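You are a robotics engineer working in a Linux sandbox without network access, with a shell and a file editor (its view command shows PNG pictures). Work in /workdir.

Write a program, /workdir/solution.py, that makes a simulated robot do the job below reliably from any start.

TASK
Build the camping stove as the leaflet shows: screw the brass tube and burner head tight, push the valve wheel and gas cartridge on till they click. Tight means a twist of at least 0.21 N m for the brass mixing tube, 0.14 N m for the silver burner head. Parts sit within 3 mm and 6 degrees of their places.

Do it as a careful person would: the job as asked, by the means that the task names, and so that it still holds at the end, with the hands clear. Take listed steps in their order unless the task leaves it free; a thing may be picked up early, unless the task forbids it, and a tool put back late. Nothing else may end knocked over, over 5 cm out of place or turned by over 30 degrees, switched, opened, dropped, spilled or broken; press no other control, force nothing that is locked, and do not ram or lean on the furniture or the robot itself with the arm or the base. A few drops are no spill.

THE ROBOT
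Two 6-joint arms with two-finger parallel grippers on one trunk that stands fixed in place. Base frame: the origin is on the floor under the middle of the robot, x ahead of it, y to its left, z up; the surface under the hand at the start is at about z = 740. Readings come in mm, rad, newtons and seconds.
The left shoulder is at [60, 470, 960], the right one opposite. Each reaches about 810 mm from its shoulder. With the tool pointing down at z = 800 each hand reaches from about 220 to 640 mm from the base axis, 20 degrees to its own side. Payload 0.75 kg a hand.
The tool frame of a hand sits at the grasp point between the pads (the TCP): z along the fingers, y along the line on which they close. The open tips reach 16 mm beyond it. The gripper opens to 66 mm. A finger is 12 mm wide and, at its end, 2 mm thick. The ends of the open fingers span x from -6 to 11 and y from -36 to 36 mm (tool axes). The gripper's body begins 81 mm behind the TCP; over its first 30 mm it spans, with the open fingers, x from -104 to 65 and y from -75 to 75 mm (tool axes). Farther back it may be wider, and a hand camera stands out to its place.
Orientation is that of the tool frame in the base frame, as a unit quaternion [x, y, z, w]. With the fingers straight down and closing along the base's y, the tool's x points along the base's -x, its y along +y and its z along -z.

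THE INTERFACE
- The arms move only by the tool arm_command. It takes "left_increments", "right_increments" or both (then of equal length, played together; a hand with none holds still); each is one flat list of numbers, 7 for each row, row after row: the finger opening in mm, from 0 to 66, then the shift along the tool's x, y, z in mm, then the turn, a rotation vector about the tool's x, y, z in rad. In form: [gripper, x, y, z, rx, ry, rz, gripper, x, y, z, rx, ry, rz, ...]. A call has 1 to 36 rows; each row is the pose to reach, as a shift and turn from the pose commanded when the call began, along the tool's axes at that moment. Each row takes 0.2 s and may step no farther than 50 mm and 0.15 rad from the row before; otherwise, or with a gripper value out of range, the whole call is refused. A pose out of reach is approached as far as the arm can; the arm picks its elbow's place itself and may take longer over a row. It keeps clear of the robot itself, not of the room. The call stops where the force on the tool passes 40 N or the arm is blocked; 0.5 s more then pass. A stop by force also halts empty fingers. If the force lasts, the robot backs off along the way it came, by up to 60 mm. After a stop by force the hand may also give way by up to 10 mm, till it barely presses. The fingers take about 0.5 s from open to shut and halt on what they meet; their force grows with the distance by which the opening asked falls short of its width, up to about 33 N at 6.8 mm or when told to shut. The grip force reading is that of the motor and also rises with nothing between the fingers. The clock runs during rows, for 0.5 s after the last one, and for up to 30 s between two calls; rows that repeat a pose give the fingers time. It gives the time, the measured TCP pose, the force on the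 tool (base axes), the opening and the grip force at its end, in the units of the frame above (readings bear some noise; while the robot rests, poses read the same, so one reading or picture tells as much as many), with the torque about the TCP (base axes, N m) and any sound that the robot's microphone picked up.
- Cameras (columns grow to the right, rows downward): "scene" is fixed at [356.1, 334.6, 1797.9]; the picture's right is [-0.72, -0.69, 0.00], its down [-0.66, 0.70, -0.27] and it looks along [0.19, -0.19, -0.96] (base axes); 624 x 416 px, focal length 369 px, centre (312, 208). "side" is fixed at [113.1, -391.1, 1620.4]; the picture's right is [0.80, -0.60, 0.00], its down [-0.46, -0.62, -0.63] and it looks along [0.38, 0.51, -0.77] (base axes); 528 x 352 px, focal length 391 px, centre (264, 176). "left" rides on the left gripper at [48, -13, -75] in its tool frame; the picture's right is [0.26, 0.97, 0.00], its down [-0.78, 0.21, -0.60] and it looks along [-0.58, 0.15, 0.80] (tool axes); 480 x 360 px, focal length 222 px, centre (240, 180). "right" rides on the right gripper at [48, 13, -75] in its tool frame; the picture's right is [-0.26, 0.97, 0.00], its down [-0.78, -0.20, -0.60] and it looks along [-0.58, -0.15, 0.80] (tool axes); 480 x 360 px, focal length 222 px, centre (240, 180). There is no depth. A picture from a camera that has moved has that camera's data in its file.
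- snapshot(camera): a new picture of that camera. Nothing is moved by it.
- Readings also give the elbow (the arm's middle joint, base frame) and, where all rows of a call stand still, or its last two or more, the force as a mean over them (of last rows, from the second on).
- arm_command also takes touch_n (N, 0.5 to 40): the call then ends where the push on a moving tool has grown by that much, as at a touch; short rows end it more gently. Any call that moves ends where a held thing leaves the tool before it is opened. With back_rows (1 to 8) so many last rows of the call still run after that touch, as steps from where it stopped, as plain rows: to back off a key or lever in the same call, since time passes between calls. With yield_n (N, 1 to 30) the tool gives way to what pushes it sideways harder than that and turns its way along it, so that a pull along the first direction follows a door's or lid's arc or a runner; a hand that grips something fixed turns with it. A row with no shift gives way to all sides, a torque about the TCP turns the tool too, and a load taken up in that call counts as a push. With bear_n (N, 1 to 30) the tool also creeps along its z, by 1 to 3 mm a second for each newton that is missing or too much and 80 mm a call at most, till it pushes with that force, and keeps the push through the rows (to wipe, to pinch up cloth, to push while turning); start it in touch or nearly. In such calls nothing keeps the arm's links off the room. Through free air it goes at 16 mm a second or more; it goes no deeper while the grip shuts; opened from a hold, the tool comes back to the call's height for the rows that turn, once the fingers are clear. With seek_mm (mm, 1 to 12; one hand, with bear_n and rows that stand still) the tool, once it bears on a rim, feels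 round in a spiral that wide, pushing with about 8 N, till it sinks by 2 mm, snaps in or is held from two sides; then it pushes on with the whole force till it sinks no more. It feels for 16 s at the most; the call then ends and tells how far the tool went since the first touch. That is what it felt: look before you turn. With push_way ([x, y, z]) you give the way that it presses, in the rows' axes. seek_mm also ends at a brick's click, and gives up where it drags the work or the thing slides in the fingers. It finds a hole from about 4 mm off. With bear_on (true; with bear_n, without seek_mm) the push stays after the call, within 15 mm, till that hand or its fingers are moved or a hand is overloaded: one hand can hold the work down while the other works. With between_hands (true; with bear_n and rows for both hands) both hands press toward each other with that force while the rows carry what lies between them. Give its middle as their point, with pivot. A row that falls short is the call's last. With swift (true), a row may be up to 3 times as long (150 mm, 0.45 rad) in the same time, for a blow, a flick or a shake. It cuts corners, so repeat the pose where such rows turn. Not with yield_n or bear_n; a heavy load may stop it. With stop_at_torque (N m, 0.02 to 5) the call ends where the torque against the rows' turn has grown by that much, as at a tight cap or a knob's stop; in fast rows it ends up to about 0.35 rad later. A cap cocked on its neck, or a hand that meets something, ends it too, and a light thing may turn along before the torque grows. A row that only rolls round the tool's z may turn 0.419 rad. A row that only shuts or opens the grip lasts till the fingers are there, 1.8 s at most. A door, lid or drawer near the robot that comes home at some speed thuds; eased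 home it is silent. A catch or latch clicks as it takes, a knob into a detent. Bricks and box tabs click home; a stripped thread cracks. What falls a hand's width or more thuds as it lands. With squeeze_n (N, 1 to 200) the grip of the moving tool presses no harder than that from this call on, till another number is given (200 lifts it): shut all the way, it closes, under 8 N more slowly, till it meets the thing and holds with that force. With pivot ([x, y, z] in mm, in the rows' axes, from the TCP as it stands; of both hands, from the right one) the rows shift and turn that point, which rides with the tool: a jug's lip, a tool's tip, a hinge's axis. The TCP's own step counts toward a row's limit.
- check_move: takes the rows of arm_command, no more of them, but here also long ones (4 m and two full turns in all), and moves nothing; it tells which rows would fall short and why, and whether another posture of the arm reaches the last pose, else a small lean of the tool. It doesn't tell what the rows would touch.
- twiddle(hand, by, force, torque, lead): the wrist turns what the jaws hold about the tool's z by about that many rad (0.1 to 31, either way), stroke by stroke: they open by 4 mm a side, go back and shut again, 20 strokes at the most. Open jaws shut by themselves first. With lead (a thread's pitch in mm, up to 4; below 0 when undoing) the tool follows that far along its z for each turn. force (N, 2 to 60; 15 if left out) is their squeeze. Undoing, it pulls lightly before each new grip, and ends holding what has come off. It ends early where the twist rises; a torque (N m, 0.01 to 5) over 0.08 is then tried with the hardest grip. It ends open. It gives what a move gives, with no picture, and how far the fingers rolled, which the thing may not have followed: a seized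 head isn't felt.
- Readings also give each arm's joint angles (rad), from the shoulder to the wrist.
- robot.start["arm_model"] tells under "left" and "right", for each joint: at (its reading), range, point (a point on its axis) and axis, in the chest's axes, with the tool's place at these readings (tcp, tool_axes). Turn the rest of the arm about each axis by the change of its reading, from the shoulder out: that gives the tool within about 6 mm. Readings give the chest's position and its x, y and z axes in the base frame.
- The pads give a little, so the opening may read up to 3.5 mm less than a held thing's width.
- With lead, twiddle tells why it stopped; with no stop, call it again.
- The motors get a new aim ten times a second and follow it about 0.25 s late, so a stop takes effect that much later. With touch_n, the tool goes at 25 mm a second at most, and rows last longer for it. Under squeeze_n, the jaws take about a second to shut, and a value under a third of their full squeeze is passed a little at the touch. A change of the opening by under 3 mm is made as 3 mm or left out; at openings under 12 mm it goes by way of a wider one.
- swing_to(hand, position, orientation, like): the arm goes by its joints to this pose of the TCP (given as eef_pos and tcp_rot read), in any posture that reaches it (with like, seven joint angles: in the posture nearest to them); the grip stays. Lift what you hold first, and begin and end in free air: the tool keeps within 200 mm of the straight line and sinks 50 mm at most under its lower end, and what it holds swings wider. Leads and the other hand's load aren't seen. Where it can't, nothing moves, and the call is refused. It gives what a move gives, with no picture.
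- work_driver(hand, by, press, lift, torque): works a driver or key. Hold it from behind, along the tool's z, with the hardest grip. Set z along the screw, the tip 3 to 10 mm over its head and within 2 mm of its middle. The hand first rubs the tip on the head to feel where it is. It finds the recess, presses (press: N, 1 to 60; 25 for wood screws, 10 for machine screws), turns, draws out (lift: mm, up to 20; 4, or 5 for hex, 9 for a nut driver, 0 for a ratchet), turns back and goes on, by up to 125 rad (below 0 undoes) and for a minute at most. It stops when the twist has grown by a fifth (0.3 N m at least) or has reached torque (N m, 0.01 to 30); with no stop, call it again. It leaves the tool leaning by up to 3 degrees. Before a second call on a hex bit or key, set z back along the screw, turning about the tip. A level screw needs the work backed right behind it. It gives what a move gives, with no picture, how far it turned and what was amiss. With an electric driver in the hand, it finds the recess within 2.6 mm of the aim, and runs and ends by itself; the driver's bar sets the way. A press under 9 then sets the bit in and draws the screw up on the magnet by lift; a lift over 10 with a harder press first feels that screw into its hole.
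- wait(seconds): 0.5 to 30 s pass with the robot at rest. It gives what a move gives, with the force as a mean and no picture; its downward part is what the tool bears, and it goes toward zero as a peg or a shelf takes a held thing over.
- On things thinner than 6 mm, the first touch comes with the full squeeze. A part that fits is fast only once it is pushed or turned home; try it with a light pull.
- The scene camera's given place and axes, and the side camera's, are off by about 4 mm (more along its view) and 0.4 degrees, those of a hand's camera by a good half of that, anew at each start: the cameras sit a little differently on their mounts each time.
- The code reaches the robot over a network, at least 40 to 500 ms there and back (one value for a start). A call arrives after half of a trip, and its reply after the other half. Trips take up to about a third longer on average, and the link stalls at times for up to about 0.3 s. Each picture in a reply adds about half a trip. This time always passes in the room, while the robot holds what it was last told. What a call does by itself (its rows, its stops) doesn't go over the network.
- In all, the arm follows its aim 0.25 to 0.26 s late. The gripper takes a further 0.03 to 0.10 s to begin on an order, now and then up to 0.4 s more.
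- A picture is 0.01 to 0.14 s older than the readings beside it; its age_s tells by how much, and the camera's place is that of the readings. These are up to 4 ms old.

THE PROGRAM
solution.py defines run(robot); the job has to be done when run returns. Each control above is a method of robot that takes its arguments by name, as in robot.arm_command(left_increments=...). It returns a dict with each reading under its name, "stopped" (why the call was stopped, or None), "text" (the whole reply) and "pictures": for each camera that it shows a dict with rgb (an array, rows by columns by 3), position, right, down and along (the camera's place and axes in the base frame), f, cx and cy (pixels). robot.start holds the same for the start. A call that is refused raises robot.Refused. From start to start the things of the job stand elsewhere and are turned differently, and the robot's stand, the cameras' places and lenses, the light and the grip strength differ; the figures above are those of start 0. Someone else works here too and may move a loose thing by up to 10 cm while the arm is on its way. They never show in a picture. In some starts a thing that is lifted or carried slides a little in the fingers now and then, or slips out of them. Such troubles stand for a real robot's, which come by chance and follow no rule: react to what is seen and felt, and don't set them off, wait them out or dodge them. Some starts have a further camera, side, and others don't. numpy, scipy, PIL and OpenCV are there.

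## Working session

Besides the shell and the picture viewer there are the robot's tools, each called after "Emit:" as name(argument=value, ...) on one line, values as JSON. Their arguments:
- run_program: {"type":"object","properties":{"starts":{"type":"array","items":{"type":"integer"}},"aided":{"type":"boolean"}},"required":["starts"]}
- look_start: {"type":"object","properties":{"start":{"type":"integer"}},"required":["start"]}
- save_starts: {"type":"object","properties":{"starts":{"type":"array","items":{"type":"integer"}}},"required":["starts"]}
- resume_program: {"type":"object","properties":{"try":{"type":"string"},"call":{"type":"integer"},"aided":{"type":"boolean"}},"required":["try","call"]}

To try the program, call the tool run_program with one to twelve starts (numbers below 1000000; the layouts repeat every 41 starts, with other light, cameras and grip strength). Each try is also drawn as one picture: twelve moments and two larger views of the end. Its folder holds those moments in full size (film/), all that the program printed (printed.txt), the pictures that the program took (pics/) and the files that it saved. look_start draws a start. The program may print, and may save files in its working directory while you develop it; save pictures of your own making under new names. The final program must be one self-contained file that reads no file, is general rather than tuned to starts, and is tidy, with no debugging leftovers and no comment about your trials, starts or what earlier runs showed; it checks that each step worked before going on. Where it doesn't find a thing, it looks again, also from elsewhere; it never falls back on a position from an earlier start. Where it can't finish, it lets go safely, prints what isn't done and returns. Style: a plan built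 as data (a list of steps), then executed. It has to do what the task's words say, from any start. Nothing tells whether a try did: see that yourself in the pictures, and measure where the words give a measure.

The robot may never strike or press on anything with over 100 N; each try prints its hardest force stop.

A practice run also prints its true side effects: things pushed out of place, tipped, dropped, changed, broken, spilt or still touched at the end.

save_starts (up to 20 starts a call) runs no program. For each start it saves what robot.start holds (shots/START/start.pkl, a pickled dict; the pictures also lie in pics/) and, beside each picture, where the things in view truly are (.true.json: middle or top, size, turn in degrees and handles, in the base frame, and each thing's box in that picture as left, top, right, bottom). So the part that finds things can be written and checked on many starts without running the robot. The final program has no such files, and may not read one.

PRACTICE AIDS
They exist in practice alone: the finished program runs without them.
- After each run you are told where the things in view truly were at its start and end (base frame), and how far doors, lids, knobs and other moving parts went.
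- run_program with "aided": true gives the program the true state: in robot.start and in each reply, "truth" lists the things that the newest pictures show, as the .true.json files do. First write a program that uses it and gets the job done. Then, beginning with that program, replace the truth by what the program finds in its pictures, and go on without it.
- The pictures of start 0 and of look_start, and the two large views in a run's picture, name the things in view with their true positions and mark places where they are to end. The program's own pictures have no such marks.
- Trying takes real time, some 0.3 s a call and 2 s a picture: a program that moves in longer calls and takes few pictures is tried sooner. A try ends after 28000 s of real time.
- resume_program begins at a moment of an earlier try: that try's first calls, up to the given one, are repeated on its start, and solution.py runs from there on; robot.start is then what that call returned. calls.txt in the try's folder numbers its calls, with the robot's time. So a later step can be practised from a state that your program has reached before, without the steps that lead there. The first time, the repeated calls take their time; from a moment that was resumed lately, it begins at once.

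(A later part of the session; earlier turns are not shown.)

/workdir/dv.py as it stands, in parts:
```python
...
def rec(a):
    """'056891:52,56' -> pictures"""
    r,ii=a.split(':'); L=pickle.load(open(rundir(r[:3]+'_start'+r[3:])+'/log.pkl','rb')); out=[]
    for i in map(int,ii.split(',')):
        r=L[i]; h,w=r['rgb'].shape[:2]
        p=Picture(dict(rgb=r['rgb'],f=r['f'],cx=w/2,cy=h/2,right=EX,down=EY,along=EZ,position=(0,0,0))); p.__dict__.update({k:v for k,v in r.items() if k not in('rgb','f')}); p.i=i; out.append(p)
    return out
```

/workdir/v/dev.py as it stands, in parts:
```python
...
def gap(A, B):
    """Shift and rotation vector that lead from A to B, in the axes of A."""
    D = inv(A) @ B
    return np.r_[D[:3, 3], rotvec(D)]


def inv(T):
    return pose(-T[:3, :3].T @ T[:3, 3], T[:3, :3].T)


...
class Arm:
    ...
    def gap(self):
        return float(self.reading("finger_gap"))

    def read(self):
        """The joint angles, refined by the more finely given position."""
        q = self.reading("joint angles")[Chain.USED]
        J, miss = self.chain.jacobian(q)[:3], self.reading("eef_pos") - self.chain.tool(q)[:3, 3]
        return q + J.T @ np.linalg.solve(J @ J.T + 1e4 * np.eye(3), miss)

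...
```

View /workdir/v/a.png

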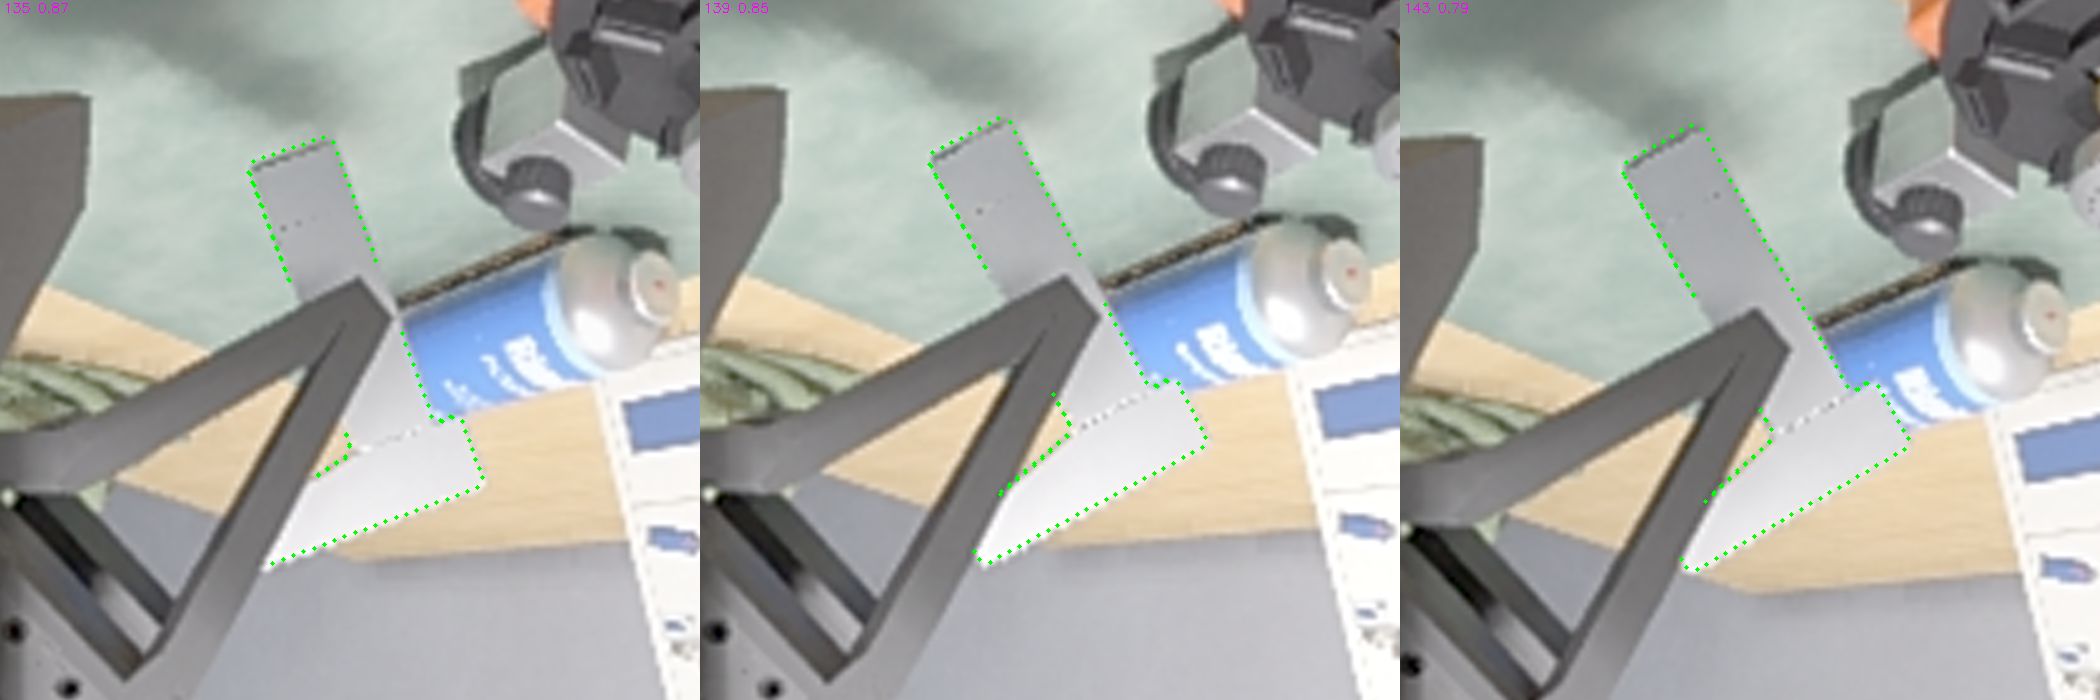

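```bash
cd /workdir; cat src/e_arm.py
```

```text
# ---------------------------------------------------------------- one arm
DOWN = pose(R=np.diag([-1.0, 1.0, -1.0]))


class Trouble(Exception):
    """Something went wrong that calls for another attempt."""


class Stopped(Trouble):
    """A move was cut short."""


class Arm:
    """An arm that learns how its readings err and how far its joints lag behind their commands.

    error holds the joints' offsets (6), their give under the arm's weight (2), the shift of the
    board (3), the camera's seat (6), and what is left in the present posture (6).
    """

    LASTING = np.r_[[0.015, 0.02, 0.02, 0.03, 0.035, 0.03], 0.002, 0.004, 8, 8, 6, 1.3, 1.0, 2.5, [0.003] * 3]
    PASSING = np.r_[[0.35] * 3, [0.002] * 3]
    BANDS = np.array([2.7, 14, 5.5, 2.5, 4.5, 3.5]) * 1e-3  # friction holds a joint within these
    SCATTER = np.array([1.1, 1.8, 2.3, 2.2, 3.2, 2.0]) * 1e-3  # and this is how evenly it lands
    STIFFNESS = np.array([70, 265, 227, 60, 105, 10.4])  # N m for each rad by which a joint is held back
    SAG = 0.0024  # rad for each N m of the arm's own weight
    STRENGTH = 12.8  # the most that the shoulder lifts briskly (N m)

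    def __init__(self, robot, side, sounds):
        self.robot, self.side, self.sounds, self.reply = robot, side, sounds, robot.start
        self.chain = Chain(robot.start, side)
        self.aim = self.q = self.read()
        self.mount = inv(self.chain.tool(self.q)) @ Picture(robot.start["pictures"][side]).given
        self.parking = self.chain.solve(shift(290, 490 * np.sign(self.chain.shoulder[1]), 1040) @ DOWN)
        self.board = np.eye(4)
        self.opening, self.squeeze = 66.0, 200
        self.held, self.least_gap, self.haste = None, 0.0, 1.0
        self.error = np.zeros(23)
        self.cov = np.diag(np.r_[self.LASTING, self.PASSING] ** 2)
        self.lag = np.c_[np.zeros(6), self.BANDS]
        self.lag_cov = np.array([np.diag([0.007, 0.25 * band]) ** 2 for band in self.BANDS])
        self.way = np.zeros(6)

    def reading(self, name):
        return np.array(self.reply[f"{self.side}_{name}"])

    @property
    def gap(self):
        return float(self.reading("finger_gap"))

    def read(self):
        """The joint angles, refined by the more finely given position."""
        q = self.reading("joint angles")[Chain.USED]
        J, miss = self.chain.jacobian(q)[:3], self.reading("eef_pos") - self.chain.tool(q)[:3, 3]
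        return q + J.T @ np.linalg.solve(J @ J.T + 1e4 * np.eye(3), miss)

    # Where the hand truly is, in the board's frame.
    def offsets(self, q, error):
        return error[:6] + np.r_[0, error[6:8] * self.chain.torques(q), 0, 0, 0]

    def tool(self, q=None, error=None):
        q, error = self.q if q is None else q, self.error if error is None else error
        T = self.chain.tool(q + self.offsets(q, error))
        return inv(self.board) @ shift(*error[8:11]) @ T @ nudge(error[17:])

    def seat(self, error=None):
        return self.mount @ nudge((self.error if error is None else error)[11:17])

    def camera(self, error=None):
        return self.tool(error=error) @ self.seat(error)

    def viewing(self, point, heading, tilt, distance, row):
        """The tool's pose in which the camera sees a point from that far, in that row of its picture."""
        R = rot(EZ * heading) @ rot(EY * -tilt) @ DOWN[:3, :3]
        return pose(point - R @ put(self.seat(), unit([0, (row - 180) / 222, 1]) * distance), R)

    def bearing(self, point):
        """The direction in which a point lies from the shoulder."""
        x, y, _ = point - put(inv(self.board), self.chain.shoulder)
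        return np.arctan2(y, x)

    def distance(self, point):
        """How far a point is from the shoulder."""
        return np.linalg.norm(put(self.board, point) - self.chain.shoulder)

    def solve(self, T, near=None):
        """The readings at which the tool has the pose T, or None where the arm can't take it."""
        goal = shift(*-self.error[8:11]) @ self.board @ T @ inv(nudge(self.error[17:]))
        if self.chain.stretch(goal) > 603:
            return None
        q = self.chain.solve(goal, near)
        q = q - self.offsets(q, self.error)
        inside = (q > self.chain.low + 0.04).all() and (q < self.chain.high - 0.04).all()
        return q if inside and abs(q[4]) > 0.12 else None

    def expect(self):
        """How the board, as the camera sees it, shifts with the errors."""
        here = self.camera()
        steps = 1e-5 * np.eye(23)
        return np.array([gap(inv(here), inv(self.camera(self.error + d))) for d in steps]).T / 1e-5

    def learn(self, fit, J):
        gain = self.cov @ J.T @ fit.stiffness
        self.error = self.error + gain @ fit.x
        self.cov = self.cov - gain @ (fit.prior - fit.cov) @ gain.T

    @staticmethod
    def sliding(distance):
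        """What adds to the doubt about the errors if the board slides and turns by about so many mm."""
        return np.diag(np.r_[0.002, np.zeros(7), 1.2, 1.2, np.zeros(13)] * distance) ** 2

    # Moving.
    def give(self, q, force, point):
        """By how much the joints give way when a point of the tool exerts a force."""
        J, lever = self.chain.jacobian(q), self.chain.tool(q)[:3, :3] @ point
        return (J[:3].T @ force + J[3:].T @ np.cross(lever, force)) / 1000 / self.STIFFNESS

    def holding(self, q):
        """The command that would hold the arm and its load in a posture, if it had no friction."""
        aim = q + self.lag[:, 0] - self.SAG * np.r_[0, self.chain.torques(q), 0, 0, 0]
        if self.held:
            aim += self.give(q, WEIGHTS.get(self.held.shape, 0) * EZ, put(self.held.rest, self.held.shape.ball[0]))
        return aim

    def overload(self, q, shape):
        """By how much (N m) the shoulder is too weak to lift a part in a posture."""
        reach = np.linalg.norm(self.chain.tool(q)[:2, 3] - self.chain.shoulder[:2]) / 1000
        return max(0, self.chain.torques(q)[0] + WEIGHTS.get(shape, 0) * reach - self.STRENGTH)

    def begin(self):
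        """Goes to the parking posture, and has it commanded outright, so that all later steps count from it."""
        self.follow([self.parking])
        T = self.chain.tool(self.parking)
        with suppress(self.robot.Refused):
            self.note(self.robot.swing_to(hand=self.side, position=T[:3, 3].tolist(),
                                          orientation=Rotation.from_matrix(T[:3, :3]).as_quat().tolist(),
                                          like=np.insert(self.parking, 2, 0).tolist()))
            self.aim, self.lag[:, 0] = self.parking, 0

    def note(self, reply):
        """Takes in new readings."""
        self.reply, before = reply, self.q
        self.q = self.read()
        self.sounds += re.findall("snap|pop", str(reply.get("heard")))
        keep = np.r_[np.ones(17), np.full(6, np.exp(-np.abs(self.q - before).sum()))]
        self.error = self.error * keep
        self.cov = self.cov * np.outer(keep, keep) + np.diag((1 - keep ** 2) * np.r_[self.LASTING, self.PASSING] ** 2)

    def send(self, aims, **options):
        """Commands these joint angles, one row each."""
        for first in range(0, len(aims), 30):
            part, origin = aims[first:first + 30], self.chain.tool(self.aim)
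            rows = [float(v) for q in part for v in (self.opening, *gap(origin, self.chain.tool(q)))]
            try:
                self.note(self.robot.arm_command(**{f"{self.side}_increments": rows}, **options))
            except self.robot.Refused as refusal:
                raise Trouble(f"a move of the {self.side} hand was refused: {refusal}") from None
            self.aim = part[-1]
            stopped, short = self.reply["stopped"], "out of reach" in self.reply["text"]
            if stopped or short:
                self.aim = self.holding(self.q) + self.way * self.lag[:, 1] * (not stopped)
                self.haste = max(0.25, self.haste * (0.6 if "force" in str(stopped) else 1))
                self.way = np.zeros(6)
                self.lag_cov[:, 0, 0] += 0.005 ** 2
            if self.held and (self.gap < self.least_gap or "left the tool" in str(stopped)):
                thing, self.held = self.held, None
                thing.lose()
                raise Trouble(f"the {thing.name} slipped out of the {self.side} hand")
            if stopped or short:
                raise Stopped(f"the {self.side} hand was stopped: {stopped or 'out of reach'}")

    def follow(self, path, pace=1.0, free=True):
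        """Goes through these readings. Each joint's command leads by the lag that is expected."""
        path = np.array([self.q, *path])
        poses = [self.chain.tool(q) for q in path]
        steps = np.array([gap(A, B) for A, B in zip(poses, poses[1:])])
        reach = np.abs(np.diff(path, axis=0))
        cost = np.maximum(np.linalg.norm(steps[:, :3], axis=1) / 30, np.linalg.norm(steps[:, 3:], axis=1) / 0.11)
        cost = np.maximum(cost, np.maximum(reach[:, :3].sum(1) / 0.07, reach[:, 3:].sum(1) / 0.13))
        # In a stretched arm, friction reads as a great force, and more so at speed.
        limit = self.haste * np.clip([(602 - self.chain.stretch(T)) / 55 for T in poses[1:]], 0.25, 1)
        clock = np.r_[0, np.cumsum(cost / np.minimum(pace, limit))]
        ticks = [clock[-1]]
        for step in np.minimum(1, 0.2 * 1.6 ** np.minimum(np.arange(999), 9)):
            if ticks[0] - step <= 0:
                break
            ticks.insert(0, ticks[0] - step)
        aims, last, at, moved = [], self.aim, self.q, np.zeros(6, bool)
        aim = last.clip(*(self.holding(self.q) + side * np.abs(self.lag[:, 1]) for side in (-1, 1)))
        for t in ticks:
            q = np.array([np.interp(t, clock, column) for column in path.T])
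            go = np.abs(q - at) > 0.0008
            go |= moved & ((q - at) * self.way > 0)
            self.way = np.where(go, np.sign(q - at), self.way)
            aim = np.where(go, self.holding(q) + self.way * self.lag[:, 1], aim)
            aims += self.between(last, aim)
            last, at, moved = aim, np.where(go, q, at), moved | go
        travel = reach.sum(0)
        self.send(aims + [aim])
        if free and np.linalg.norm(self.reading("wrist_force")) < 20:
            miss = aim - self.holding(self.q) - self.way * self.lag[:, 1]
            for j in np.flatnonzero(moved):
                h, P = np.array([1, self.way[j]]), self.lag_cov[j]
                P += np.diag([0.002 ** 2 * min(travel.sum(), 2) + 0.0004 ** 2, (0.03 * self.BANDS[j]) ** 2])
                gain = P @ h / (h @ P @ h + (self.SCATTER[j] + 0.01 * min(travel[j], 0.1)) ** 2)
                self.lag[j] += gain * miss[j]
                P -= np.outer(gain, h @ P)

    def between(self, a, b):
        """Rows from a to b that are short enough."""
        step = gap(self.chain.tool(a), self.chain.tool(b))
        n = int(max(np.linalg.norm(step[:3]) / 47, np.linalg.norm(step[3:]) / 0.14)) + 1
        return [a + (b - a) * (k + 1) / n for k in range(n)]

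    def line(self, T, start=None):
        """The readings along a straight way of the tool to T, and whether the arm gets all the way."""
        q = self.q if start is None else start
        A = self.tool(q)
        step = gap(A, T)
        n = int(max(np.linalg.norm(step[:3]) / 8, np.linalg.norm(step[3:]) / 0.05)) + 1
        path = []
        for k in range(n):
            q = self.solve(A @ nudge(step * (k + 1) / n), q)
            if q is None:
                break
            path.append(q)
        return path, len(path) == n

    def glide(self, T, partly=False, **options):
        """Moves the tool straight to T, or, if partly will do, as far as it gets."""
        path, whole = self.line(T)
        if not (whole or partly):
            raise Trouble(f"the {self.side} hand can't reach that far")
        if path:
            self.follow(path, **options)

    def flex(self, shoulder, elbow, swing=0.0):
        """Turns the commands of these two joints evenly; the tool keeps its orientation, or swings inward."""
        frames = self.chain.frames(self.aim + [0, shoulder, elbow, 0, 0, 0])
        R = rot(frames[1][:3, 1] * swing) @ self.chain.tool(self.aim)[:3, :3]
        end = self.chain.solve(pose(frames[4][:3, 3] + self.chain.hand * R[:, 2], R), self.aim)
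        with suppress(Stopped):
            self.send(list(np.linspace(self.aim, end, int(max(abs(shoulder), abs(elbow), swing / 2) / 0.012) + 2)[1:]))
        NOTE("  flex", shoulder, elbow, swing, self.reading("wrist_force"), self.tool()[:3, 3], self.chain.stretch(self.chain.tool(self.q)), self.held.height, self.q[[1, 2, 4]])

    def haul(self):
        """Lifts a heavy load and draws it in, if the arm is stretched.

        Where the shoulder is too weak for it, the wrist swings it inward first. In a stretched arm the frictions of
        shoulder and elbow read as a force that stops it, unless they cancel: so the two always turn the same way.
        """
        for _ in range(20):
            height = self.held.height
            if self.chain.stretch(self.chain.tool(self.q)) < 545:
                break
            if self.overload(self.q, self.held.shape) and self.q[4] < 1.5:
                lead = self.holding(self.q)[1] - self.lag[1, 1] - self.aim[1]
                self.flex(lead, np.clip((height - 20) / 450, -0.04, 0), 0.09)
            else:
                rise = 0.04 + max(0, 110 - height) / 800
                self.flex(-rise, -rise / 2)
                if self.held.height > 60:
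                    self.flex(0.03, 0.015)
                    self.flex(0.01, min(0.25, (self.held.height - 40) / 320))

    def relax(self):
        """Commands the posture that the arm has come to, so that it no longer presses."""
        aim = self.holding(self.q)
        self.send(list(np.linspace(self.aim, aim, int(np.abs(aim - self.aim).max() / 0.03) + 2)[1:]))
        self.way = np.zeros(6)

    def bear(self, q, force, point, sliding=False):
        """Commands the joints so far beyond the posture q that a point of the tool exerts this force.

        The robot takes an arm that trails far for blocked, so the rest of a great force is put on only briefly.
        """
        give = self.give(q, force, point)
        lead = give + (10 * (q - self.q) if sliding else give).clip(-self.lag[:, 1], self.lag[:, 1])
        peak = self.holding(q) + lead
        trail = np.linalg.norm(gap(self.chain.tool(self.q), self.chain.tool(peak))[:3])
        aim = peak - lead * max(0, 1 - 66 / trail)
        rows = max(3, int(np.abs(aim - self.aim).max() / 0.015))
        self.send([*np.linspace(self.aim, aim, rows + 1)[1:], aim, aim])
        if trail > 66:
            peak = aim + (peak - aim) * min(1, 135 / (trail - 66))
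            self.send([peak, peak, peak, aim, aim], swift=True)

    def trim(self, goal, lead, slack):
        """The readings that best bring the frame lead (in the tool) to goal, and the present misfit.

        Each joint that moves adds its scatter, so only those are used that are worth it.
        """
        here = self.tool() @ lead
        miss = gap(here, goal) / slack
        J = np.array([gap(here, self.tool(self.q + d) @ lead) / slack for d in 1e-5 * np.eye(6)]).T / 1e-5
        noise = (J ** 2).sum(0) * self.SCATTER ** 2
        best = miss @ miss, np.zeros(6)
        for used in itertools.product((0, 1), repeat=6):
            A = J * used
            step = np.linalg.solve(A.T @ A + np.eye(6) / 0.05 ** 2, A.T @ miss)
            cost = ((miss - J @ step) ** 2).sum() + 0.6 * noise @ used
            best = min(best, (cost, step), key=lambda pair: pair[0])
        return self.q + best[1], miss @ miss

    def settle(self, goal, lead=np.eye(4), slack=(0.7, 0.7, 0.9), tries=4):
        """Corrects the posture till the frame lead is about within slack (mm, its own axes) of goal."""
        for _ in range(tries):
            q, misfit = self.trim(goal, lead, np.r_[slack, [0.015] * 3])
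            if misfit < 2 or np.abs(q - self.q).max() < 0.0008:
                break
            self.follow([q])
        if np.linalg.norm(gap(self.tool() @ lead, goal)[:3]) > 9:
            raise Trouble(f"the {self.side} hand doesn't get to where it should")

    def grip(self, opening, squeeze=200):
        """Opens or shuts the fingers; they press no harder than squeeze (N)."""
        self.opening = float(opening)
        self.send([self.aim] * 4, **({} if squeeze == self.squeeze else {"squeeze_n": squeeze}))
        self.squeeze = squeeze
```

```bash
cd /workdir; cat > t81.py <<'E'
exec(open('dv.py').read())
for a,b in ((134,135),(138,139),(142,143),(146,147),(150,151)):
    p,q=rec(f'060910:{a},{b}')
    print(a,b,'right tool at own look -> at left look',gap(p.tool,q.otool)*[1,1,1,57,57,57], 'left cam', q.cam[:3,3], 'right cam',p.cam[:3,3], 'mount',gap(np.eye(4),inv(p.tool)@p.cam)[:3])
print([k for k in p.__dict__])
E
python t81.py; cat src/x_dev.py
```

```text
134 135 right tool at own look -> at left look [0. 0. 0. 0. 0. 0.] left cam [-217.33  173.71  268.72] right cam [-198.04  -34.72  228.46] mount [ 46.6   11.27 -75.3 ]
138 139 right tool at own look -> at left look [0. 0. 0. 0. 0. 0.] left cam [-217.71  174.01  269.6 ] right cam [-197.99  -32.99  228.79] mount [ 46.61  11.26 -75.31]
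142 143 right tool at own look -> at left look [0. 0. 0. 0. 0. 0.] left cam [-216.28  174.37  270.09] right cam [-198.43  -33.39  227.85] mount [ 46.6   11.25 -75.32]
146 147 right tool at own look -> at left look [0. 0. 0. 0. 0. 0.] left cam [-216.9   173.46  271.19] right cam [-198.    -32.06  228.67] mount [ 46.59  11.24 -75.34]
150 151 right tool at own look -> at left look [0. 0. 0. 0. 0. 0.] left cam [-217.57  172.37  270.44] right cam [-198.86  -32.28  231.93] mount [ 46.59  11.23 -75.37]
['rgb', 'f', 'centre', 'given', 'size', 'smooth', 'grain', '_maps', 'fits', 'tag', 't', 'side', 'q', 'gap', 'cam', 'tool', 'otool', 'ogap', 'things', 'error', 'i']


import pickle, time, traceback, builtins
_NF=[]
def say(*a):
    if not _NF: _NF.append(open('notes.txt','w'))
    builtins.print(*a,file=_NF[0],flush=True)
LOG=[]; VERB=[1]; TAG=['']; BENCH=[None]; CLOCK=dict(calls=0.,pics=0.)
np.set_printoptions(precision=2,suppress=True,linewidth=170)
def TRACE(tag,arm,fit):
    say(f'  {arm.side[0] if arm else "-"} {tag} n{fit.count} sup{fit.support:.2f} z{fit.surprise:.1f}',np.r_[fit.x[:3],fit.x[3:]/DEG] if tag!='look' else (lambda g:np.r_[g[:3],g[3:]/DEG])(gap(inv(fit.start),inv(fit.T))),f'#{len(LOG)-hasattr(fit.picture,"rec")}')
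    p=fit.picture; B=BENCH[0]
    if not hasattr(p,'rec'):
        p.rec=dict(rgb=p.rgb,f=p.f,fits=[],tag=TAG[0],given=p.given,t=now(),side=None); LOG.append(p.rec)
    if arm: p.rec.update(side=arm.side,q=arm.q,gap=arm.gap,cam=arm.camera(),tool=arm.tool(),otool=B.other(arm).tool(),ogap=B.other(arm).gap,things={n:t.T for n,t in B.things.items()},error=arm.error)
    p.rec['fits'].append((tag,fit.T,fit.linear(*fit.visible())[0].astype(np.float32) if fit.count>0 else np.zeros((0,2)),fit.support))
def now(): return max(x.reply["time_s"] for x in BENCH[0].arms)
def NOTE(*a):
    if a[0]=='STEP': TAG[0]=a[1]; checkpoint(WORKER[0],a[1].replace(' ',''))
    say(f'[{now():.0f}]',*[np.round(x,2) if isinstance(x,float) else x for x in a])
def PEEK(W,arm,what):
    if TAG[0]!='cartridge': return
    B=W.bench; p=B.picture(arm.side); t=B.things['cartridge']; b=B.things['body']; seat=Seat(b,*PLAN[-1].seat)
    f=B.fit(arm,p,t,cov=spread(2,3,2,3,2,.01)); g=B.fit(arm,p,b,cov=spread(1,1,2,2,1,1)); TRACE('peek',arm,f); TRACE('peekbody',arm,g)
    NOTE('peek',what,'can',gap(seat.T,arm.camera()@f.T)[:5]*[1,1,1,57,57],'body',gap(np.eye(4),arm.camera()@g.T)*[1,1,1,57,57,57],'gap',arm.gap,arm.reading('gripper_force'),'tool',arm.tool()[:3,3])
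class Counted:
    def __init__(s,r): s._r=r; s.n=0; s.start=r.start; s.Refused=r.Refused
    def __getattr__(s,k):
        f=getattr(s._r,k)
        def g(*a,**kw):
            t=time.monotonic(); out=f(*a,**kw); s.n+=1; CLOCK['pics' if k=='snapshot' else 'calls']+=time.monotonic()-t
            o=[l for l in out.get('text','').split('\n') if not l.startswith(('left_','right_','chest','time')) and 'joints allow' not in l and 'stops so far' not in l and l.strip()] if k!='snapshot' else []
            if o: say(f'  !! call {s.n} {k} t={out.get("time_s")}',o)
            return out
        return g
def _ids(): return {k:v for k,v in globals().items() if isinstance(v,(Shape,type))}
DONE=set(); WORKER=[None]
def checkpoint(W,name):
    while name in DONE: name+='+'
    DONE.add(name); ids={id(v):k for k,v in _ids().items()}; ids[id(W.robot)]='ROBOT'
    class P(pickle.Pickler):
        def persistent_id(s,o): return ids.get(id(o))
    P(open(f'ck_{name}.pkl','wb')).dump((W,W.robot.n)); say('CHECKPOINT',name,'call',W.robot.n)
def resume(robot,run,name):
    import glob
    ids=_ids(); ids['ROBOT']=robot
    class U(pickle.Unpickler):
        def persistent_load(s,k): return ids[k]
    W,n=U(open(glob.glob(f'/workdir/runs/{run}*/ck_{name}.pkl')[0],'rb')).load(); robot.n=n; BENCH[0]=W.bench; WORKER[0]=W
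    return W
_init=Carrier.__init__
def _i(s,r): _init(s,r); BENCH[0]=s.bench; WORKER[0]=s
Carrier.__init__=_i
SENT=[]; _send=Arm.send
def _s(s,aims,**k):
    try: _send(s,aims,**k)
    finally: SENT.append(dict(tag=TAG[0],side=s.side,q=s.q,aim=aims[-1],F=s.reading('wrist_force'),M=s.reading('moment'),held=s.held and s.held.name,stop=s.reply['stopped'],t=s.reply['time_s'],hold=s.holding(s.q),band=s.lag[:,1].copy()))
Arm.send=_s
final_run=run
def run(robot):
    R=Counted(robot); t0=time.monotonic()
    try: main(R)
    except Exception as e: say(traceback.format_exc()); print('CRASH',repr(e)[:200])
    pickle.dump(LOG,open('log.pkl','wb')); pickle.dump(SENT,open('sent.pkl','wb'))
    say('real',time.monotonic()-t0,'cpu',time.process_time(),CLOCK,'calls',R.n,'pics',len(LOG))
```

```bash
cd /workdir; ls runs/060_start910 | head -30; sed -n 745,760p runs/060_start910/calls.txt | cut -c1-300; ls runs/060_start910/pics | sed -n 270,290p
```

```text
calls.txt
ck_dish.pkl
ck_head.pkl
ck_potarm1.pkl
ck_potarm2.pkl
ck_potarm3++++++.pkl
ck_potarm3+++++.pkl
ck_potarm3++++.pkl
ck_potarm3+++.pkl
ck_potarm3++.pkl
ck_potarm3+.pkl
ck_potarm3.pkl
ck_tube.pkl
ck_wheel.pkl
film
film.png
log.pkl
notes.txt
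pics
printed.txt
sent.pkl
solution.py
745 1955.5 s arm_command
746 1956.3 s arm_command
747 1958.1 s arm_command
748 1959.0 s arm_command
749 1961.6 s arm_command
750 1969.5 s arm_command
751 1972.2 s arm_command
752 1972.3 s snapshot
753 1978.6 s arm_command
754 1978.7 s snapshot
755 1985.7 s arm_command
756 1993.3 s arm_command
757 1996.7 s arm_command
758 1996.8 s snapshot
759 2000.5 s arm_command
760 2002.0 s arm_command
416_right.png
446_scene.json
446_scene.png
447_side.json
447_side.png
451_right.json
451_right.png
454_right.json
454_right.png
456_right.json
456_right.png
458_right.json
458_right.png
463_right.json
463_right.png
466_right.json
466_right.png
478_right.json
478_right.png
491_right.json
491_right.png
```

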